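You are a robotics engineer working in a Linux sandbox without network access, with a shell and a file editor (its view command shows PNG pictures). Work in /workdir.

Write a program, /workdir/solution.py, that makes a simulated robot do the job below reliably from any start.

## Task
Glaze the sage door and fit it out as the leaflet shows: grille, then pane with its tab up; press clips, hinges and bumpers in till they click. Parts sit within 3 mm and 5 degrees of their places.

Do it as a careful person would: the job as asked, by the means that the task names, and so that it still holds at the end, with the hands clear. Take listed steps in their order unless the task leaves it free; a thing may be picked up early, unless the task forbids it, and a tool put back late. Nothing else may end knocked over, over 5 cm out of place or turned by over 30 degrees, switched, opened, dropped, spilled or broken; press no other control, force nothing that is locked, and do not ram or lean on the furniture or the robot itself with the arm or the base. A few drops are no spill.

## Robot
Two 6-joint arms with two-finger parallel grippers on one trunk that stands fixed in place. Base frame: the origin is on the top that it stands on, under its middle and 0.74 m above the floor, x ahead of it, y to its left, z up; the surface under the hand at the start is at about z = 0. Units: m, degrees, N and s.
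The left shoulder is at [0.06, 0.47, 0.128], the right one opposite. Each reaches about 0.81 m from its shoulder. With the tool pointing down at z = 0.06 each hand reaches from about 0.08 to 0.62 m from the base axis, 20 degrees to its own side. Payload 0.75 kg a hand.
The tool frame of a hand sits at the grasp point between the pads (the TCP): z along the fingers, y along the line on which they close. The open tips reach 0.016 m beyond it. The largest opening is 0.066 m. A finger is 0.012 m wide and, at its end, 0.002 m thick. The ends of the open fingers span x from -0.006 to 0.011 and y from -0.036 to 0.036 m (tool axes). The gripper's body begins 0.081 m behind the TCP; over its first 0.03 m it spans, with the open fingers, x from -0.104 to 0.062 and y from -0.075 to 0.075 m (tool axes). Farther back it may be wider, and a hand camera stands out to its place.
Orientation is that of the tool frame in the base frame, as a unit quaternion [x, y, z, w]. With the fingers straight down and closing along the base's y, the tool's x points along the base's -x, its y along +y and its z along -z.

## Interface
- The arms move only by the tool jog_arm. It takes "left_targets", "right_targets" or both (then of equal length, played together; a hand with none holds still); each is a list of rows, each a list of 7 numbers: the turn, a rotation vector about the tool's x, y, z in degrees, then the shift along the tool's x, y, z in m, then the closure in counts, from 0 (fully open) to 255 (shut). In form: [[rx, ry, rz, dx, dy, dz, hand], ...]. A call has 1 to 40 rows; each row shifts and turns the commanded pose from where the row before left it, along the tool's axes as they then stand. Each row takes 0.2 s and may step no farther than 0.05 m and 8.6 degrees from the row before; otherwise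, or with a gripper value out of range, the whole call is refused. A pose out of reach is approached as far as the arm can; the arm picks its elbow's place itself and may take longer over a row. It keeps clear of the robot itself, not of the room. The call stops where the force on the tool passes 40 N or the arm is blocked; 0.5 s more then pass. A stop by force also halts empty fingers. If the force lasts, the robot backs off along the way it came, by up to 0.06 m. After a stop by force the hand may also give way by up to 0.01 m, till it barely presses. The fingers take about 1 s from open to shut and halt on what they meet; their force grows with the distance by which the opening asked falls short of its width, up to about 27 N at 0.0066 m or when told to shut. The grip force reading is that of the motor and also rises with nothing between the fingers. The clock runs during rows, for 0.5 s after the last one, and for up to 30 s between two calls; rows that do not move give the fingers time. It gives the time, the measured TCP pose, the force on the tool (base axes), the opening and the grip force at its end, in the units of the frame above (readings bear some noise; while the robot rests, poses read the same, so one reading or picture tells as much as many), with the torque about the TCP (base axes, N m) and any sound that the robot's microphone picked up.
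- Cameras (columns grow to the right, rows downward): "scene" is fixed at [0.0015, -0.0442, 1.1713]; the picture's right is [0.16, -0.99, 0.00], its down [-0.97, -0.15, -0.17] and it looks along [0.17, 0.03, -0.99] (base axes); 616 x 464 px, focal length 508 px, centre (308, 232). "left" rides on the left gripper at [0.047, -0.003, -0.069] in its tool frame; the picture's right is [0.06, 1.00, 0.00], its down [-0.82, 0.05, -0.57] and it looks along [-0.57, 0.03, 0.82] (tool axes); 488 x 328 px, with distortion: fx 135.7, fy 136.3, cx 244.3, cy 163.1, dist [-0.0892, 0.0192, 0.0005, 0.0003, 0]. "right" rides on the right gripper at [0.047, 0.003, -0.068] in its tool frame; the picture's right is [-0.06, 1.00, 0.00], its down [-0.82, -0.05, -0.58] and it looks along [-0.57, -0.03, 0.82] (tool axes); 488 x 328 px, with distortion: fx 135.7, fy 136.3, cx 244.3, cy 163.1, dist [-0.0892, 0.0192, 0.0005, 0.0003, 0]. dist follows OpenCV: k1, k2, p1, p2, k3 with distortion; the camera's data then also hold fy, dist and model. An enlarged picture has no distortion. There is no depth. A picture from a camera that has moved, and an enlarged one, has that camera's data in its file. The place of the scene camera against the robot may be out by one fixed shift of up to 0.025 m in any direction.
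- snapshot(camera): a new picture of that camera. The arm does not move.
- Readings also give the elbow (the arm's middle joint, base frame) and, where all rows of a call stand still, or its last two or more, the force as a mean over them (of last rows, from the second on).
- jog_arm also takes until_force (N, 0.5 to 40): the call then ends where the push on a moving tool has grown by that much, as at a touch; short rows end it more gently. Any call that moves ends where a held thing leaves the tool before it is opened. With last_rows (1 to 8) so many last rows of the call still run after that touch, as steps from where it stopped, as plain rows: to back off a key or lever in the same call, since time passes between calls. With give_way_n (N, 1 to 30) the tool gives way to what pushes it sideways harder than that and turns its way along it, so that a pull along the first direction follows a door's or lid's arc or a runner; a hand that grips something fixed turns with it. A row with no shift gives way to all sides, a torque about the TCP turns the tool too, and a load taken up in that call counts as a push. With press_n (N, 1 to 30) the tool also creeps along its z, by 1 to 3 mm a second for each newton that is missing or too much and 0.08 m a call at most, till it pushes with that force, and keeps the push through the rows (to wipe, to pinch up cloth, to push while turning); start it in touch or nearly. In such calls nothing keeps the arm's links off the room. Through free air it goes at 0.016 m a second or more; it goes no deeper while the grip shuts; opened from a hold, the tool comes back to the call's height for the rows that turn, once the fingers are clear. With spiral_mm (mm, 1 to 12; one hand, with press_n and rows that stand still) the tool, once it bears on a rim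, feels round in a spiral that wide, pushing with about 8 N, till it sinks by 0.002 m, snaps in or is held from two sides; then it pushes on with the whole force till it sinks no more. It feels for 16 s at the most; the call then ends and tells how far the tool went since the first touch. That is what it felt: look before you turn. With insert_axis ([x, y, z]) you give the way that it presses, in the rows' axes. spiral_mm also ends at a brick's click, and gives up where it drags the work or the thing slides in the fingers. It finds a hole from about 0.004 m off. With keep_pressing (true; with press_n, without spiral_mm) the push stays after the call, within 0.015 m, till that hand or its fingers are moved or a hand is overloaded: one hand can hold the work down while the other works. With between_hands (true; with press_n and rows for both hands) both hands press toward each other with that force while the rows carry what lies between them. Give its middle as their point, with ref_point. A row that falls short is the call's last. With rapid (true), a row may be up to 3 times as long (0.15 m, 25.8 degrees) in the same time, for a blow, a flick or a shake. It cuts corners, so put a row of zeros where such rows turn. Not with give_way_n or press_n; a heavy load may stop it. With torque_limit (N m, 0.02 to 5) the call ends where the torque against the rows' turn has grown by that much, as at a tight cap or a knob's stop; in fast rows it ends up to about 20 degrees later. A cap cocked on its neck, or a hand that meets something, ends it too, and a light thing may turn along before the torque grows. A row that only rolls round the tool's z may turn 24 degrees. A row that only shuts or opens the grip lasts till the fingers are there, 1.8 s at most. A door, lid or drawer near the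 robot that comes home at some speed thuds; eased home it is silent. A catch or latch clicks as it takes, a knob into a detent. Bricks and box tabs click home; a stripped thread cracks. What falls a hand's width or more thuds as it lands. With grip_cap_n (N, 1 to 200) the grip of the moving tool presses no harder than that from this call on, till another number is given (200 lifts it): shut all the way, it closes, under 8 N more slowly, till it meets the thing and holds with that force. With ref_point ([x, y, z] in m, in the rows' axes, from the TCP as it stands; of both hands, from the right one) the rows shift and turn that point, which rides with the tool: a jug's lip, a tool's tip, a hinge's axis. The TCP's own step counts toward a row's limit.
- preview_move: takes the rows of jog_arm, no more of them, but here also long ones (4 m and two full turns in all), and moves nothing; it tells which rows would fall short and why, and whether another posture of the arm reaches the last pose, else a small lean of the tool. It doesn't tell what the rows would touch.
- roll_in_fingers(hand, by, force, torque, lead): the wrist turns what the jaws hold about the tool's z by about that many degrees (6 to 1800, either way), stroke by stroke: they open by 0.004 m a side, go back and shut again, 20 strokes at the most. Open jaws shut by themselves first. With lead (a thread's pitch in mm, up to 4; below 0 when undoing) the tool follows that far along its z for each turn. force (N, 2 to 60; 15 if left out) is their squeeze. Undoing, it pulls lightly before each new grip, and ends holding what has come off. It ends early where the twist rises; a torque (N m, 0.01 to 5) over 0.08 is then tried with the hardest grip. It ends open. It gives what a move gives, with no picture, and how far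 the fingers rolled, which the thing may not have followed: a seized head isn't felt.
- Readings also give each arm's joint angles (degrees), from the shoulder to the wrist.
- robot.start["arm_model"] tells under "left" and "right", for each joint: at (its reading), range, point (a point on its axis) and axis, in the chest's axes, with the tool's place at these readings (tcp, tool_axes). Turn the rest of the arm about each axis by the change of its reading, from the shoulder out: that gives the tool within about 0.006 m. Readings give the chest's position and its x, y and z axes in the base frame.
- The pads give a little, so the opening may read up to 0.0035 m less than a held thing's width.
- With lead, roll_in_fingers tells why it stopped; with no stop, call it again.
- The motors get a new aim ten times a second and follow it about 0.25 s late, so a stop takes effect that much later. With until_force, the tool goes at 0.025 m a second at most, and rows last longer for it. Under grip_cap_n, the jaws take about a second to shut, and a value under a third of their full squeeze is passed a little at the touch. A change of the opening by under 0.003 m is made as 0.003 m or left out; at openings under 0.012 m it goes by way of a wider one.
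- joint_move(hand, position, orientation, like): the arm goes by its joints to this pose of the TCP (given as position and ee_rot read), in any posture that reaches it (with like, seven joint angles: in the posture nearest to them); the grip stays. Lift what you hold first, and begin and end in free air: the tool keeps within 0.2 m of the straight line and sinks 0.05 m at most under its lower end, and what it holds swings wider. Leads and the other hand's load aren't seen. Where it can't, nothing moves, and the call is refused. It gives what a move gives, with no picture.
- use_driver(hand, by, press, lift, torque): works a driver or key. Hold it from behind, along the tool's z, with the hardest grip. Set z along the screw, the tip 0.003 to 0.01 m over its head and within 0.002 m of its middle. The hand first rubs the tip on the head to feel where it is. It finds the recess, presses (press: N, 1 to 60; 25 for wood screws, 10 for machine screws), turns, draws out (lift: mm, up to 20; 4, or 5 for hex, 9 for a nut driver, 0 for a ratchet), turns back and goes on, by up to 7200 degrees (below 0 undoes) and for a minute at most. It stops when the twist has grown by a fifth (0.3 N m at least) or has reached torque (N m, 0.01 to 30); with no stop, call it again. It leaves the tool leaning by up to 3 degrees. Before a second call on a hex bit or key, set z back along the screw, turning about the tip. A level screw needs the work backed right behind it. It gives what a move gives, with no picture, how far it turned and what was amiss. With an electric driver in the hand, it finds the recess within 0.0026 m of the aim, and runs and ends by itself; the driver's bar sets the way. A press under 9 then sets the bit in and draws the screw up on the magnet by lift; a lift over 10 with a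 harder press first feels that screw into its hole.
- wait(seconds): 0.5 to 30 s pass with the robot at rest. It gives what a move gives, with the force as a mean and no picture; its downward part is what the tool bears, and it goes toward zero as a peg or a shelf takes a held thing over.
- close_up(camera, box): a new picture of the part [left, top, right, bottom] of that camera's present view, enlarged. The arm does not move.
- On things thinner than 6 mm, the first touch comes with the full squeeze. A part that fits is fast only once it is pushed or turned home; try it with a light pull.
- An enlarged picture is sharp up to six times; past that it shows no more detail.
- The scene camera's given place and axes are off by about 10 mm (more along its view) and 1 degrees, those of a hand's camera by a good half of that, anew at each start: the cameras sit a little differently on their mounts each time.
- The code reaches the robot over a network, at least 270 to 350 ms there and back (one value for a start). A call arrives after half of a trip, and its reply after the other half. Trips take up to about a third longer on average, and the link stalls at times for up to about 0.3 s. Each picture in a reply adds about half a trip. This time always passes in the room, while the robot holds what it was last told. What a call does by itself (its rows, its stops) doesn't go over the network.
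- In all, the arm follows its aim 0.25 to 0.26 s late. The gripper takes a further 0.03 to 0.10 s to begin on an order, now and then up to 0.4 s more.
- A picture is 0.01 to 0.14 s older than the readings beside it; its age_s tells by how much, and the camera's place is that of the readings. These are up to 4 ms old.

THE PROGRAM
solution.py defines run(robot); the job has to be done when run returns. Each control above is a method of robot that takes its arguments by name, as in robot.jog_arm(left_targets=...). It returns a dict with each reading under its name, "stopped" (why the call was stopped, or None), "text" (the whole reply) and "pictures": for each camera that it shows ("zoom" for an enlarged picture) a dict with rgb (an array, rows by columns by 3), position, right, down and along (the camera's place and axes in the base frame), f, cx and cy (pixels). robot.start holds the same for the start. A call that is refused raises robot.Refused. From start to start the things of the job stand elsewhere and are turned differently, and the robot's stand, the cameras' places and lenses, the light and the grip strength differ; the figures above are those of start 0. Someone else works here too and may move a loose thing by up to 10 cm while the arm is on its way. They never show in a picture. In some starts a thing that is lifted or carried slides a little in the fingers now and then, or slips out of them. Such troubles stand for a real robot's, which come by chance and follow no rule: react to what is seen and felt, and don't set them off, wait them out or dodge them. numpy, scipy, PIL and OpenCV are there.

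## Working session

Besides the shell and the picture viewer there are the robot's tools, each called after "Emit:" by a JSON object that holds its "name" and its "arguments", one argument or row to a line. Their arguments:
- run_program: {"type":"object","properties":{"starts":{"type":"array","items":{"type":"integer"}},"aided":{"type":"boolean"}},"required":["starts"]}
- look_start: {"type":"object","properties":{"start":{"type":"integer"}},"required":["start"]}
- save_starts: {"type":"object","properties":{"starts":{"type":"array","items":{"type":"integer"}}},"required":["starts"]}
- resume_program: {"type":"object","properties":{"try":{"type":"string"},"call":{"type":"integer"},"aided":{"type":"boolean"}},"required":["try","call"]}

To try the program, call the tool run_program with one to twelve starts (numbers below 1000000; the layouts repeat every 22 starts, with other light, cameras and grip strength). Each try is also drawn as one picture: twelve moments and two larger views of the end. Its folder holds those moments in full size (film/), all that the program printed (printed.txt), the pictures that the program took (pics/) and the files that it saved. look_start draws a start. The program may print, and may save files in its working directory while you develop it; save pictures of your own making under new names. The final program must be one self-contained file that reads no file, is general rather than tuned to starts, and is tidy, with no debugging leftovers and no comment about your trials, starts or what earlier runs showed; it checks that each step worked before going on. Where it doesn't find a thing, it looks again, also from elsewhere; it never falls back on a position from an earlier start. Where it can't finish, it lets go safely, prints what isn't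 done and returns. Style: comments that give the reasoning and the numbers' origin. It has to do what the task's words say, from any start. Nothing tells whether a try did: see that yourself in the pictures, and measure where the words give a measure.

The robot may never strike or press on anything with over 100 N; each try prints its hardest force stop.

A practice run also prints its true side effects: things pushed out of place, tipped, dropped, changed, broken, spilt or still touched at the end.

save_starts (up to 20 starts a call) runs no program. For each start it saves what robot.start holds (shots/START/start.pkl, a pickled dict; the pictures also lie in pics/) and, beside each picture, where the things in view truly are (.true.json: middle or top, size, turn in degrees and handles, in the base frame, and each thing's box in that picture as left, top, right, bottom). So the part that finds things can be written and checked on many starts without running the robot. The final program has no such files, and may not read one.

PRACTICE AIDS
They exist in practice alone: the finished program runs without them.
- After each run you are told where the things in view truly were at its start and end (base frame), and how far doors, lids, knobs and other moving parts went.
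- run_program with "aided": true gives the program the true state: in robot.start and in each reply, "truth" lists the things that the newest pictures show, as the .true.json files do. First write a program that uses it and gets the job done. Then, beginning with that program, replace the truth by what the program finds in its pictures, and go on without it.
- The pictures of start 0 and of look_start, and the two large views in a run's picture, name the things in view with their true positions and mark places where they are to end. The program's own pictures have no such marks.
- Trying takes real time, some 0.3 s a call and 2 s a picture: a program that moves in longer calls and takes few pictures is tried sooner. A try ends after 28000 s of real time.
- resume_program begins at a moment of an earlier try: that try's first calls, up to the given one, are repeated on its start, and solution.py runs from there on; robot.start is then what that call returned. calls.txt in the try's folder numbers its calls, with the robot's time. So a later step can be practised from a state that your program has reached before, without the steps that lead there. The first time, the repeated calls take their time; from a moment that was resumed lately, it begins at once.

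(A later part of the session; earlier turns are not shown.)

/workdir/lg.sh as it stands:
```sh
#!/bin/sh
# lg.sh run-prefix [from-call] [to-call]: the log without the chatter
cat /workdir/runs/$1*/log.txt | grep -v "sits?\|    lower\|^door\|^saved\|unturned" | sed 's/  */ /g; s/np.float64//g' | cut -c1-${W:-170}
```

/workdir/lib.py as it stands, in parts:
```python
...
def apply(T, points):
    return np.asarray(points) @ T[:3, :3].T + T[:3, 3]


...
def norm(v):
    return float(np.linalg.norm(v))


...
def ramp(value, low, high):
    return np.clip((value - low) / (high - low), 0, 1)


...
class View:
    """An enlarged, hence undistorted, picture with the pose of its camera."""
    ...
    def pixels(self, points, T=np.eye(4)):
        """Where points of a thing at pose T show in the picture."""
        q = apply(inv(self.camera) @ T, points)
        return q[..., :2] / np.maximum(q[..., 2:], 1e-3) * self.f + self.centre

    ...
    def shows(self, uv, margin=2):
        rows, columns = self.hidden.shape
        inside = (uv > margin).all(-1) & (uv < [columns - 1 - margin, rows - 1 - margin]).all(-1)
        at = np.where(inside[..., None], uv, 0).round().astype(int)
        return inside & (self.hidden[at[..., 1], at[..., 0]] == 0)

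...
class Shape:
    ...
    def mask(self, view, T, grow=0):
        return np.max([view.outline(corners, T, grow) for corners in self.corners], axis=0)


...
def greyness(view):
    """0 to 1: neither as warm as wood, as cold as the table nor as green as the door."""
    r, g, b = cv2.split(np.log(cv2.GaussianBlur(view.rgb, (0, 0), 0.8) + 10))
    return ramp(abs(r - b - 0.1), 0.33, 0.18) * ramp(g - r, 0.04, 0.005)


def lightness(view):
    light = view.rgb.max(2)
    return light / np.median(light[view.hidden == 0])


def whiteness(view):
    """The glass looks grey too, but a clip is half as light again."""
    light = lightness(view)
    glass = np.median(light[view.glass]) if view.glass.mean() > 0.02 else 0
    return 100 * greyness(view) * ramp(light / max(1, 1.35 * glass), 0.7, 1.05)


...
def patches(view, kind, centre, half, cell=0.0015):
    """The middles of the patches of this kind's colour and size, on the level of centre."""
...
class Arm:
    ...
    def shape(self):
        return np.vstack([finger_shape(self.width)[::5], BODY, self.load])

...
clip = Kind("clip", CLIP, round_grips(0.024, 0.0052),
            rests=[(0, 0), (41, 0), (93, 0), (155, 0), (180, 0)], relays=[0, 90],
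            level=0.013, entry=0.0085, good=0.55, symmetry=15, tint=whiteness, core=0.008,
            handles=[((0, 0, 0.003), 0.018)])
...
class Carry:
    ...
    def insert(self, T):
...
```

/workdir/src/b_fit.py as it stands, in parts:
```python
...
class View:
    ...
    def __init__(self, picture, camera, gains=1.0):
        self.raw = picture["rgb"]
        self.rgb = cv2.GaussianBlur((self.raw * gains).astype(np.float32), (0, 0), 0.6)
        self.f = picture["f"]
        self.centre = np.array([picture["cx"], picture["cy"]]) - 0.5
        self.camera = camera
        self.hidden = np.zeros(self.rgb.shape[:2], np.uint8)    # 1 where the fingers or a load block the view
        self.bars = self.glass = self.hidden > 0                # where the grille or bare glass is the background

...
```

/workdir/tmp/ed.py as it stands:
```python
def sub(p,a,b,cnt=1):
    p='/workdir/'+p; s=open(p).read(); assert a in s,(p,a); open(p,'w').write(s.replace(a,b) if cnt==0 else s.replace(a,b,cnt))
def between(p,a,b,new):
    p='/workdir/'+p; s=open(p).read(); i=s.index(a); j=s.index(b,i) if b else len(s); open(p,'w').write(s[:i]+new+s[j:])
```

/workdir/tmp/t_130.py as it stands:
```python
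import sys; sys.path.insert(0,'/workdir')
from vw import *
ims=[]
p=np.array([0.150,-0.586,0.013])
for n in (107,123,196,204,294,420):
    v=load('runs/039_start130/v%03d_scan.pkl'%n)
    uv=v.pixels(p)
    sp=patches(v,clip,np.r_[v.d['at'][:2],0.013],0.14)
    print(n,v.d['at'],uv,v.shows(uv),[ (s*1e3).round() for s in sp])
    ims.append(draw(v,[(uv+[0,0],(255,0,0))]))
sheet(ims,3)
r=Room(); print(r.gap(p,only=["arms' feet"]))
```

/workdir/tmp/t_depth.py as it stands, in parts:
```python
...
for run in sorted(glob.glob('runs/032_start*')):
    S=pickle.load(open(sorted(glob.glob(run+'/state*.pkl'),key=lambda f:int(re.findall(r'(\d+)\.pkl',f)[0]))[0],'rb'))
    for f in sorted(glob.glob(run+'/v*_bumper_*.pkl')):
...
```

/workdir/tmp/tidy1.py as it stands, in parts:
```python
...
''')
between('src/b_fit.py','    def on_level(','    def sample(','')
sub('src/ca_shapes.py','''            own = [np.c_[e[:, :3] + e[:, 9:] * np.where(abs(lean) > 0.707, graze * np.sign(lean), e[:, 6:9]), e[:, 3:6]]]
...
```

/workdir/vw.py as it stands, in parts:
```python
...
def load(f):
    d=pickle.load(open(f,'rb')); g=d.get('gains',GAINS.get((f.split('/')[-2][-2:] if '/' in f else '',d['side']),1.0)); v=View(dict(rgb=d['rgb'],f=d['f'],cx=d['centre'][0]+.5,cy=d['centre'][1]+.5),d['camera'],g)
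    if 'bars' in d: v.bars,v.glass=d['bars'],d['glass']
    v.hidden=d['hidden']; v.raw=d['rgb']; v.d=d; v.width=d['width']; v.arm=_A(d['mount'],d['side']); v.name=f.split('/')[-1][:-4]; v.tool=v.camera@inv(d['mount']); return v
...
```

View /workdir/tmp/a.png

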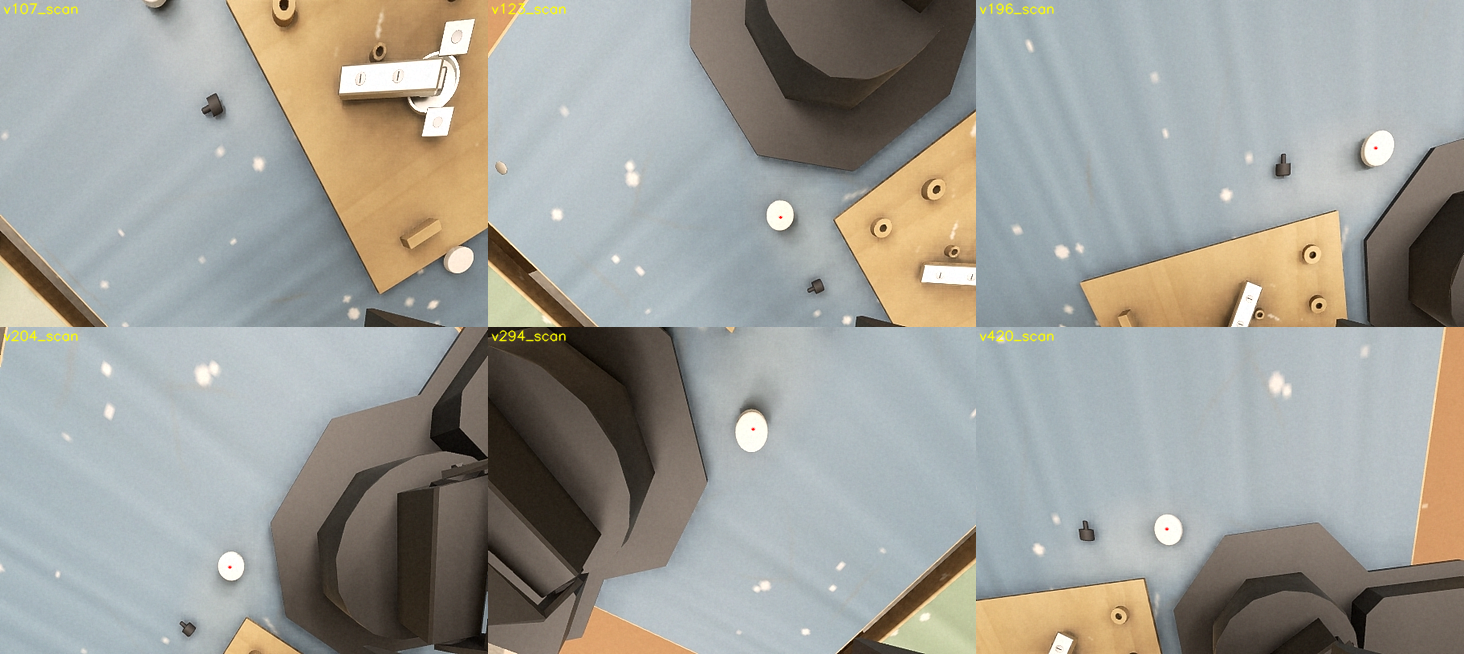

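```bash
cd /workdir && cat >> tmp/t_130.py <<'EOF'
for n in (123,204,294,420):
    v=load('runs/039_start130/v%03d_scan.pkl'%n)
    u=v.pixels(p).round().astype(int)
    print(n,v.raw[u[1]-3:u[1]+4,u[0]-3:u[0]+4].reshape(-1,3).mean(0),v.d['gains'],greyness(v)[u[1],u[0]],whiteness(v)[u[1],u[0]],lightness(v)[u[1],u[0]])
import glob
for f in sorted(glob.glob('runs/03[239]_start*/')):
    g={}
    for q in sorted(glob.glob(f+'v*_scan.pkl'))[::3]:
        d=pickle.load(open(q,'rb'))
        if 'gains' in d: g[d['side']]=d['gains']
    print(f,g)
EOF
python3 tmp/t_130.py | tail -n +8
```

```text
123 [253.82 253.73 237.37] [0.93 1.   1.04] 0.0 0.0 1.3173307
204 [254.04 254.14 249.51] [0.93 1.   1.04] 0.0 0.0 1.3100222
294 [254.31 254.02 243.78] [0.93 1.   1.04] 0.0 0.0 1.3229104
420 [254.47 254.35 246.08] [0.93 1.   1.04] 0.0 0.0 1.3145238
runs/032_start66/ {'left': array([1.03, 1.  , 0.97]), 'right': array([0.97, 1.  , 0.99])}
runs/032_start67/ {'left': array([0.95, 1.  , 1.04]), 'right': array([0.9 , 1.  , 1.09])}
runs/032_start68/ {'left': array([1.06, 1.  , 0.98]), 'right': array([1.  , 1.  , 0.98])}
runs/032_start69/ {'left': array([1.01, 1.  , 0.97]), 'right': array([1.03, 1.  , 0.98])}
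runs/032_start70/ {'left': array([0.99, 1.  , 1.07]), 'right': array([1.  , 1.  , 1.09])}
runs/032_start71/ {'left': array([0.99, 1.  , 1.03]), 'right': array([0.97, 1.  , 1.03])}
runs/032_start72/ {'left': array([1.01, 1.  , 1.02]), 'right': array([0.98, 1.  , 1.02])}
runs/032_start73/ {'left': array([1.03, 1.  , 1.06]), 'right': array([0.99, 1.  , 1.07])}
runs/032_start74/ {'left': array([0.98, 1.  , 0.93]), 'right': array([1.03, 1.  , 0.92])}
runs/032_start75/ {'left': array([1.04, 1.  , 0.98]), 'right': array([0.97, 1.  , 1.  ])}
runs/032_start76/ {'left': array([1.03, 1.  , 0.92]), 'right': array([0.99, 1.  , 0.95])}
runs/032_start77/ {'left': array([0.94, 1.  , 1.1 ]), 'right': array([1.  , 1.  , 1.07])}
runs/033_start78/ {}
runs/033_start79/ {'left': array([1.02, 1.  , 1.02]), 'right': array([0.99, 1.  , 1.05])}
runs/033_start80/ {'left': array([1.  , 1.  , 1.02]), 'right': array([1.  , 1.  , 0.99])}
runs/033_start81/ {'left': array([1.06, 1.  , 0.99]), 'right': array([1.05, 1.  , 1.02])}
runs/033_start82/ {'left': array([1.  , 1.  , 1.02]), 'right': array([1.02, 1.  , 1.01])}
runs/033_start83/ {'left': array([0.99, 1.  , 1.  ]), 'right': array([0.94, 1.  , 1.06])}
runs/033_start84/ {'left': array([0.98, 1.  , 1.07]), 'right': array([1.02, 1.  , 1.04])}
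runs/033_start85/ {'left': array([1.04, 1.  , 0.96]), 'right': array([1.02, 1.  , 0.96])}
runs/033_start86/ {'left': array([0.98, 1.  , 0.99]), 'right': array([0.98, 1.  , 1.01])}
runs/033_start87/ {'left': array([1.02, 1.  , 1.03]), 'right': array([0.99, 1.  , 1.05])}
runs/033_start88/ {'left': array([0.99, 1.  , 1.04]), 'right': array([0.93, 1.  , 1.07])}
runs/033_start92/ {'left': array([0.98, 1.  , 1.06]), 'right': array([1.  , 1.  , 1.02])}
runs/039_start130/ {'left': array([0.99, 1.  , 1.  ]), 'right': array([0.93, 1.  , 1.04])}
runs/039_start131/ {'left': array([0.99, 1.  , 1.02]), 'right': array([1.04, 1.  , 0.98])}
runs/039_start132/ {'left': array([0.95, 1.  , 1.05]), 'right': array([0.97, 1.  , 1.04])}
runs/039_start133/ {'left': array([1.01, 1.  , 1.06]), 'right': array([0.94, 1.  , 1.1 ])}
runs/039_start134/ {'left': array([0.95, 1.  , 1.03]), 'right': array([0.97, 1.  , 1.02])}
runs/039_start135/ {'left': array([1.  , 1.  , 1.04]), 'right': array([0.99, 1.  , 1.04])}
runs/039_start136/ {'left': array([1.04, 1.  , 0.99]), 'right': array([1.01, 1.  , 1.01])}
runs/039_start137/ {'left': array([1.01, 1.  , 1.01]), 'right': array([0.99, 1.  , 1.03])}
runs/039_start138/ {'left': array([1.  , 1.  , 1.01]), 'right': array([0.98, 1.  , 1.01])}
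runs/039_start139/ {'left': array([1.03, 1.  , 1.02]), 'right': array([1.  , 1.  , 1.02])}
runs/039_start140/ {'left': array([0.98, 1.  , 0.94]), 'right': array([0.98, 1.  , 0.98])}
runs/039_start141/ {'left': array([0.94, 1.  , 1.02]), 'right': array([0.96, 1.  , 1.01])}
```

```bash
cd /workdir && cat > tmp/t_tint.py <<'EOF'
import sys; sys.path.insert(0,'/workdir')
from vw import *
import glob
for name,kind in (('clip',clip),('bumper',bumper),('pane',pane)):
    out=[]
    for run in sorted(glob.glob('runs/03[239]_start*/')):
        vals=[]
        for f in sorted(glob.glob(run+'v*_%s_ap.pkl'%name)):
            v=load(f); T=v.d['T']
            m=(kind.shape.mask(v,T)>0)&(v.hidden==0)
            if m.sum()<50: continue
            vals.append(kind.tint(v)[m].mean())
        if vals: out.append((round(float(min(vals))),round(float(np.median(vals))),run[5:-1]))
    print(name,sorted(out)[:9])
EOF
python3 tmp/t_tint.py
python3 - <<'EOF'
import sys; sys.path.insert(0,'/workdir/tmp')
from ed import sub
sub('src/b_fit.py','''        self.raw = picture["rgb"]
        self.rgb = cv2.GaussianBlur((self.raw * gains).astype(np.float32), (0, 0), 0.6)
''','''        self.raw = picture["rgb"]
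        rgb = (self.raw * gains).astype(np.float32)
        # A burnt-out channel may be as bright as any, whatever its gain: that keeps a white clip white.
        rgb += (rgb.max(2, keepdims=True) - rgb) * ramp(self.raw.astype(np.float32), 245, 253)
        self.rgb = cv2.GaussianBlur(rgb, (0, 0), 0.6)
''')
EOF
./mk.sh; python3 tmp/t_tint.py; python3 tmp/t_130.py | head -11
```

```text
clip [(0, 68, '032_start77'), (0, 98, '032_start67'), (4, 97, '039_start136'), (47, 93, '032_start70'), (48, 81, '033_start83'), (48, 92, '033_start92'), (50, 67, '039_start131'), (52, 70, '033_start84'), (55, 98, '033_start82')]
bumper [(0, 95, '032_start67'), (0, 96, '032_start69'), (0, 96, '032_start71'), (42, 95, '033_start79'), (50, 91, '032_start76'), (66, 88, '039_start133'), (84, 95, '033_start86'), (85, 91, '033_start88'), (85, 94, '033_start81')]
pane [(93, 94, '032_start74'), (95, 95, '032_start66'), (95, 95, '032_start67'), (95, 95, '032_start75'), (95, 95, '033_start84'), (95, 95, '033_start86'), (95, 95, '039_start132'), (95, 95, '039_start140'), (95, 96, '032_start72')]
clip [(0, 68, '032_start77'), (0, 98, '032_start67'), (4, 97, '039_start136'), (47, 93, '032_start70'), (48, 81, '033_start83'), (48, 92, '033_start92'), (50, 67, '039_start131'), (52, 70, '033_start84'), (55, 98, '033_start82')]
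bumper [(0, 95, '032_start67'), (0, 96, '032_start69'), (0, 96, '032_start71'), (42, 95, '033_start79'), (50, 91, '032_start76'), (66, 88, '039_start133'), (84, 95, '033_start86'), (85, 91, '033_start88'), (85, 94, '033_start81')]
pane [(93, 94, '032_start74'), (95, 95, '032_start66'), (95, 95, '032_start67'), (95, 95, '032_start75'), (95, 95, '033_start84'), (95, 95, '033_start86'), (95, 95, '039_start132'), (95, 95, '039_start140'), (95, 96, '032_start72')]
107 [ 0.28 -0.6   0.01] [149.98 -17.84] False []
123 [ 0.1  -0.6   0.01] [292.17 216.77] True [array([ 151., -585.,   13.])]
196 [ 0.28 -0.6   0.01] [399.2  147.47] True [array([ 140., -585.,   13.]), array([ 191., -539.,   13.])]
204 [ 0.1  -0.6   0.01] [229.33 239.67] True [array([ 146., -585.,   13.]), array([  46., -668.,   13.])]
294 [ 0.1  -0.6   0.01] [264.79 101.68] True [array([ 146., -584.,   13.])]
420 [ 0.1  -0.6   0.01] [190.41 201.51] True [array([ 151., -584.,   13.])]
0.03736308338453881
123 [253.82 253.73 237.37] [0.93 1.   1.04] 1.0 100.0 1.3173307
204 [254.04 254.14 249.51] [0.93 1.   1.04] 1.0 100.0 1.3100222
294 [254.31 254.02 243.78] [0.93 1.   1.04] 1.0 100.0 1.3229214
420 [254.47 254.35 246.08] [0.93 1.   1.04] 1.0 100.0 1.3151406
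```

```bash
cd /workdir && cat > tmp/t_patch.py <<'EOF'
import sys; sys.path.insert(0,'/workdir')
from vw import *
import glob,re,collections
stat=collections.Counter(); miss=[]
for run in sorted(glob.glob('runs/03[239]_start*/')):
    sts=sorted(glob.glob(run+'state*.pkl'),key=lambda f:int(re.findall(r'state(\d+)',f)[0]))
    S=next((S for S in (pickle.load(open(f,'rb')) for f in sts) if len(S['parts'])==10),None)
    if S is None: continue
    for f in sorted(glob.glob(run+'v*_scan.pkl')):
        d=pickle.load(open(f,'rb'))
        if d['n']>S['n']: continue
        for label,k,cast in (('as is',1,(1,1,1)),('bright',1.25,(1,1,1)),('dark',.7,(1,1,1)),('r-',1,(.97,1,1)),('r+',1,(1.03,1,1)),('b+',1,(1,1,1.05)),('b-',1,(1,1,.95))):
            v=None
            for name,T,i in S['parts']:
                kind=globals()[name]
                if not kind.round or T[2,3]>.04: continue
                p=apply(T,kind.middle)
                if (abs(p-d['at'])[:2]>.125).any(): continue
                if v is None:
                    raw=np.clip(d['rgb']*float(k),0,255).astype(np.uint8)
                    v=View(dict(rgb=raw,f=d['f'],cx=d['centre'][0]+.5,cy=d['centre'][1]+.5),d['camera'],d['gains']*np.array(cast)); v.hidden=d['hidden']; v.raw=raw
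                if v.shows(v.pixels(kind.shape.points,T)).mean()<.95: continue
                sp=patches(v,kind,np.r_[d['at'][:2],kind.level],.14)
                rank=next((j for j,s in enumerate(sp) if norm((s-p)[:2])<.012),None)
                ok=rank is not None and rank<10
                stat[name,label,ok]+=1
                if not ok: miss.append((label,name,f,(p*1e3).round(),rank))
for k in sorted(stat): print(k,stat[k])
for m in miss:
    if m[0] in ('as is',): print(m)
pickle.dump(miss,open('tmp/miss.pkl','wb'))
EOF
time python3 tmp/t_patch.py
```

```text
('bumper', 'as is', True) 52
('bumper', 'b+', True) 52
('bumper', 'b-', True) 52
('bumper', 'bright', True) 52
('bumper', 'dark', True) 52
('bumper', 'r+', True) 52
('bumper', 'r-', True) 52
('clip', 'as is', True) 115
('clip', 'b+', False) 1
('clip', 'b+', True) 114
('clip', 'b-', True) 115
('clip', 'bright', False) 1
('clip', 'bright', True) 114
('clip', 'dark', False) 1
('clip', 'dark', True) 114
('clip', 'r+', True) 115
('clip', 'r-', False) 20
('clip', 'r-', True) 95
real	0m58.931s
user	0m42.892s
sys	0m4.823s
```

```bash
cd /workdir && cat > tmp/t_gr.py <<'EOF'
import sys; sys.path.insert(0,'/workdir')
from vw import *
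import glob
rows=[]
for run in sorted(glob.glob('runs/03[239]_start*/')):
    vals=[]
    for f in sorted(glob.glob(run+'v*_clip_ex.pkl')):
        v=load(f); T=v.d['T']
        if T[2,3]>.04: continue
        m=(cv2.erode(clip.shape.mask(v,T),np.ones((9,9)))>0)&(v.hidden==0)
        if m.sum()<50: continue
        r,g,b=np.log(np.median(v.rgb[m],axis=0)+10)
        if abs(r-b-.1)<.3 and g>5: vals.append((g-r,r-b,np.exp(g)-10))
    if vals: rows.append((np.median(vals,axis=0),np.max(vals,axis=0),run[5:-1],len(vals)))
for a,b,r,n in sorted(rows,key=lambda x:-x[0][0]): print(r,n,'g-r med %.3f max %.3f  r-b %.2f  g %.0f'%(a[0],b[0],a[1],a[2]))
EOF
python3 tmp/t_gr.py
```

```text
033_start83 10 g-r med 0.004 max 0.013  r-b 0.02  g 212
032_start74 8 g-r med 0.004 max 0.009  r-b 0.08  g 238
039_start132 8 g-r med -0.002 max 0.008  r-b 0.03  g 198
039_start134 7 g-r med -0.004 max 0.001  r-b 0.04  g 204
039_start141 8 g-r med -0.004 max 0.005  r-b 0.06  g 225
033_start86 8 g-r med -0.008 max 0.008  r-b 0.08  g 194
039_start140 10 g-r med -0.012 max 0.000  r-b 0.11  g 230
039_start138 7 g-r med -0.013 max -0.001  r-b 0.04  g 199
032_start72 8 g-r med -0.014 max -0.001  r-b 0.05  g 214
033_start79 8 g-r med -0.016 max -0.001  r-b 0.05  g 205
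032_start73 10 g-r med -0.016 max -0.011  r-b 0.03  g 196
039_start133 8 g-r med -0.017 max -0.013  r-b 0.02  g 211
033_start88 8 g-r med -0.018 max -0.008  r-b 0.05  g 208
033_start92 8 g-r med -0.019 max -0.014  r-b 0.03  g 201
039_start139 8 g-r med -0.020 max -0.015  r-b 0.05  g 199
032_start76 8 g-r med -0.020 max 0.000  r-b 0.10  g 227
039_start130 107 g-r med -0.021 max 0.001  r-b 0.09  g 216
039_start135 8 g-r med -0.021 max -0.008  r-b 0.06  g 194
032_start67 12 g-r med -0.021 max -0.016  r-b 0.04  g 170
033_start81 12 g-r med -0.022 max -0.001  r-b 0.05  g 218
032_start68 7 g-r med -0.024 max -0.017  r-b 0.05  g 198
032_start70 8 g-r med -0.025 max -0.021  r-b 0.03  g 206
039_start137 8 g-r med -0.026 max -0.023  r-b 0.06  g 211
033_start87 8 g-r med -0.028 max -0.018  r-b 0.07  g 176
032_start71 10 g-r med -0.028 max -0.024  r-b 0.05  g 187
032_start77 7 g-r med -0.030 max -0.021  r-b 0.07  g 166
032_start66 8 g-r med -0.033 max -0.029  r-b 0.09  g 186
033_start80 6 g-r med -0.034 max -0.027  r-b 0.08  g 185
033_start84 10 g-r med -0.035 max -0.028  r-b 0.08  g 194
039_start131 11 g-r med -0.035 max -0.029  r-b 0.09  g 205
032_start75 8 g-r med -0.036 max -0.029  r-b 0.09  g 199
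033_start82 16 g-r med -0.036 max -0.027  r-b 0.09  g 184
033_start85 10 g-r med -0.039 max -0.024  r-b 0.12  g 194
032_start69 8 g-r med -0.043 max -0.036  r-b 0.11  g 192
039_start136 12 g-r med -0.045 max -0.042  r-b 0.08  g 201
```

```bash
cd /workdir && W=150 ./lg.sh 039_start131 | grep -v "^scan\| examine \| door \| hole \|lined up\|push\|before press\| down \| in [0-9]\|gripped\|round it" | sed -n '14,200p' | cut -c1-150 | awk '/SEAT hinge/{f=1} f' | head -90
```

```text
SEAT hinge [ 97.5 100. ]
LEG hinge right 421 costs 0.082 0.083 [ 401.7 -120. 17.6 177.1 19.8 -172.6] tilts [3, 1] w 0.016 to [282.4 0.2 65.3 44.9 21. 44.9] False
 approach 424 0.662 0.662 [ 0.54 0. 0.17 0.24 -0.03 -0.02]
 approach 426 0.635 0.635 [-0. -0.23 -0.07 -0. 0. 0.08]
 in hand 433 0.636 0.636 [-1.09 -0.02 0.91 0.37 2.81 -0.3 ] w 17.100
 in hand 435 0.623 0.623 [ 0.1 0.51 -0.03 -0.33 -0.05 0.79] w 17.100
 put 437 [ 0.31 -0.19 0.09 -0.01 -0.1 -0. ]
 examined hinge [(0.81, 0.69), (0.66, 0.81)] [283.2 0.7 65.5 44.8 20.7 44.1]
LEG hinge left 443 costs 0.071 0.063 [283.2 0.7 65.5 44.8 20.7 44.1] tilts [11, 10] w 0.016 to [431.9 192.7 50. -0.1 0. 0. ] True
 approach 446 0.756 0.756 [-0.76 0.04 -0.29 0.15 -0.04 -0.1 ]
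 approach 448 0.719 0.719 [ 0.09 -0. -0.31 0.05 -0.01 -0. ]
 in hand 455 0.690 0.690 [-0.35 0.2 -0.06 -0.66 -0.59 0.45] w 17.100
 in hand 457 0.712 0.712 [ 0.19 0.02 0.15 -0.26 -0.04 0.06] w 17.100
 peck 462 [ 1.02 -0.65 0.28] [-0.21 -0.22 0.09] [ 0.1 -0.2 5. ] 
 peck 465 [ 0. 0.39 -4.02] [-0.19 -0.23 0.16] [-0.5 -0.1 -0.8] 
SEAT hinge [ 97.5 -100. ]
LEG hinge right 478 costs 1.758 0.759 [ 307.8 -365.5 16.6 -164. 21. -162.3] tilts [1, 20] w 0.016 to [431.6 -7.3 50. -0.1 0. 0. ] True
 approach 481 0.652 0.652 [ 0.1 -0.3 -0.37 -0.17 -0.19 0.07]
 approach 483 0.704 0.704 [-0.05 0.22 0.12 -0.05 -0.12 0.02]
 in hand 490 0.658 0.658 [-0.32 -0.02 -0.06 0.11 -0.12 0.25] w 17.100
TROUBLE 491 the right arm stopped on its way (the held thing left the tool)
 examined hinge [(0.63, 0.56), (0.57, 0.63)] [ 416.5 -384.5 23.6 11.3 138. 100.7]
LEG hinge right 499 costs 2.106 5.138 [ 416.5 -384.5 23.6 11.3 138. 100.7] tilts [58, 58] w 0 to [275.8 14.2 67.4 -0.1 32.2 52.4] False
 approach 501 0.535 0.629 [-0.03 -3.22 0.42 0.03 -0.26 0.33]
 approach 503 0.551 0.649 [ 0.24 1.56 -0.49 0.01 -0.02 0.05]
TROUBLE 509 the fingers closed to 0 mm on the hinge
 examined hinge [(0.62, 0.54), (0.54, 0.61)] [ 413.5 -386.2 24.9 18.8 136.8 108.4]
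LEG hinge right 515 costs 1.078 4.826 [ 413.5 -386.2 24.9 18.8 136.8 108.4] tilts [13, 53] w 0 to [278.2 10.7 82.5 -0.1 99.3 93.5] False
 approach 517 0.658 0.775 [-0.3 -0.44 0.22 -0.35 0.1 0.12]
 approach 519 0.607 0.714 [ 0.26 -0.18 -0.1 -0.14 0. 0. ]
 put 529 [-0.36 0.73 1.33 0.18 -0.69 -1.08]
 examined hinge [(0.3, 0.29), (0.64, 0.66)] [278.7 56.1 73.4 -9.9 179.2 -98.4]
LEG hinge left 535 costs 1.611 5.138 [278.7 56.1 73.4 -9.9 179.2 -98.4] tilts [51, 58] w 0 to [ 319.1 157.6 78. 134.9 76. -140.6] False
 approach 538 0.592 0.696 [-0.34 1.23 1.47 -0.09 -0.04 0.1 ]
 approach 540 0.567 0.667 [ 0.04 -1.02 -0.41 -0.1 -0.08 0.05]
 put 550 [-0.96 -0.42 -0.03 0.48 -0.7 0.18]
 examined hinge [(0.45, 0.25), (0.7, 0.78)] [338.6 185.6 66.2 166.3 21.4 166.1]
LEG hinge left 556 costs 0.008 1.207 [338.6 185.6 66.2 166.3 21.4 166.1] tilts [4, 25] w 0.016 to [431.6 -7.3 50. -0.1 0. 0. ] True
 approach 558 0.705 0.705 [-0.04 -0.05 -0.36 0.07 0. -0.06]
 approach 560 0.700 0.700 [ 0.07 0.04 -0.2 0.06 -0.02 -0.05]
 in hand 567 0.731 0.731 [-0.26 0.12 -0.61 -0.22 -0.72 0.13] w 17.100
 in hand 569 0.651 0.651 [-0.07 0.16 -0.91 -0.12 2.24 0.28] w 17.100
 peck 574 [ 0.38 0.01 -5.04] [ 0.24 -0.17 0.04] [ 1.1 -2.4 -0.8] 
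SEAT bumper [-103. 148.]
LEG bumper right 586 costs 0.297 0.007 [ 226. -286.1 15.2 -30.4 92. -30.4] tilts [2, 2] w 0.013 to [298.5 16.2 55.6 44.9 92. 44.9] False
 approach 589 0.741 0.808 [-0.62 -0.26 -0.03 0.24 1.7 -0.1 ]
 approach 591 0.709 0.750 [0.58 0.08 0.38 0.02 1.14 0.38]
 in hand 598 0.675 0.762 [ 0.14 0.04 -0.48 0.49 1.08 0. ] w 11.400
 in hand 600 0.659 0.732 [ 0.06 -0.02 0.04 0.19 1.38 -0.01] w 11.400
 put 602 [-0.04 0.14 0.7 -0. 0.14 -0.06]
 examined bumper [((0.84), (0.81)), ((0.82), (0.83))] [ 299.7 16.1 55.9 -179. 92.1 45.6]
LEG bumper left 608 costs 1.381 1.266 [299.7 16.1 55.9 45.6 92. 45.6] tilts [47, 45] w 0.013 to [231.4 240.9 50. 30. 0. 0. ] True
 approach 611 0.832 0.850 [-0.44 0.07 0.34 -0.01 2.21 -0.52]
 approach 613 0.836 0.847 [-0.17 -0.3 0.21 0.05 1.82 -0.34]
 in hand 620 0.854 0.885 [ 0.26 0.06 -0.01 0.53 1.69 -0. ] w 11.400
 in hand 622 0.741 0.885 [-0.11 0.06 -0.86 -0.5 -2.37 -0. ] w 11.400
 peck 627 [ 0.34 -0.02 -4.59] [-0.09 -0.14 0.3 ] [ 0.7 0.4 -0.8] 
SEAT bumper [-103. -148.]
LEG bumper right 637 costs 1.000 1.440 [ 168.1 -170.1 8.9 30. 180. 0. ] tilts [40, 48] w 0.013 to [299.1 16. 55.6 89.9 92. 89.9] False
 approach 640 0.667 0.807 [-0.21 -0.22 -0.51 0.05 0.02 0.97]
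 approach 642 0.645 0.759 [ 0.06 -0.21 0.06 0.04 -0.17 0.55]
TROUBLE 650 something keeps the fingers from the bumper
 examined bumper [((0.78), (0.59)), ((0.6), (0.71))] [ 168.1 -169.8 8.8 -177.9 179.9 83.1]
LEG bumper right 656 costs 1.051 1.440 [ 168.1 -169.8 8.8 -45. 180. 0. ] tilts [40, 48] w 0.013 to [299.1 16. 55.6 89.9 92. 89.9] False
 approach 658 0.709 0.807 [-0.16 0.06 0.09 0. 0.15 1.84]
 approach 660 0.704 0.774 [-0.06 -0.34 -0.45 0.04 0.04 -0.08]
 blocked 663 [-3.16 -4.35 -8.19 1.17 -0.62 -0.21] [ 0.7 -5.7 10.8]
TROUBLE 663 something keeps the fingers from the bumper
 examined bumper [((0.8), (0.6)), ((0.62), (0.73))] [ 168.1 -169.8 9.2 -178. 179.7 54.3]
LEG bumper right 669 costs 3.653 4.772 [ 168.1 -169.8 9.2 90. 180. 0. ] tilts [25, 63] w 0.013 to [299.1 16. 55.6 -90.1 92. 89.9] False
 approach 671 0.698 0.746 [-1.18 0.42 -4.28 0.96 5.42 0.86]
 approach 673 0.708 0.702 [ 0.05 -0.01 0.41 0.63 -0.07 -0. ]
TROUBLE 679 something keeps the fingers from the bumper
 examined bumper [((0.83), (0.6)), ((0.6), (0.7))] [ 168.1 -169.9 9. -176.8 179.7 87.3]
LEG bumper right 685 costs 7.604 1.440 [ 168.1 -169.9 9. 0. 180. 0. ] tilts [40, 48] w 0.013 to [299.1 16. 55.6 89.9 92. 89.9] False
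 approach 687 0.631 0.759 [-0.71 -0.38 -0.12 -0.05 -0.19 1.04]
 approach 689 0.597 0.762 [ 0.35 -0.07 -0.14 -0.01 -0.15 -0.02]
 in hand 696 0.696 0.824 [ 0.36 0.39 -0.09 0.41 0.04 -0. ] w 11.400
 in hand 699 0.682 0.780 [ 0.22 -0.28 -1.41 0.14 0.54 0. ] w 11.400
 put 702 [ 0.64 0.82 1.94 -0.13 0.55 -0.13]
 examined bumper [((0.8), (0.75)), ((0.74), (0.79))] [ 298.1 18.8 55.8 -118.2 91.8 89.3]
LEG bumper left 708 costs 0.856 1.891 [298.1 18.8 55.8 -90.7 92. 89.3] tilts [37, 55] w 0.013 to [ 231. -55.1 50. -135. 0. 0. ] True
 approach 711 0.756 0.823 [ 0.52 0.1 -0.27 0.05 -1.2 0.19]
 approach 713 0.699 0.797 [-0.14 -0.12 -0.16 -0.09 -0.65 0.61]
 in hand 720 0.684 0.804 [ 0.05 -0.06 0.15 1.25 -0.28 -0.07] w 11.400
 in hand 722 0.782 0.839 [ 0.27 0.05 0.17 1.14 -0.98 0.06] w 11.400
 peck 727 [-0.1 0.61 -3.21] [-0.25 0.05 0.04] [-0.3 2.2 0.7] 
```

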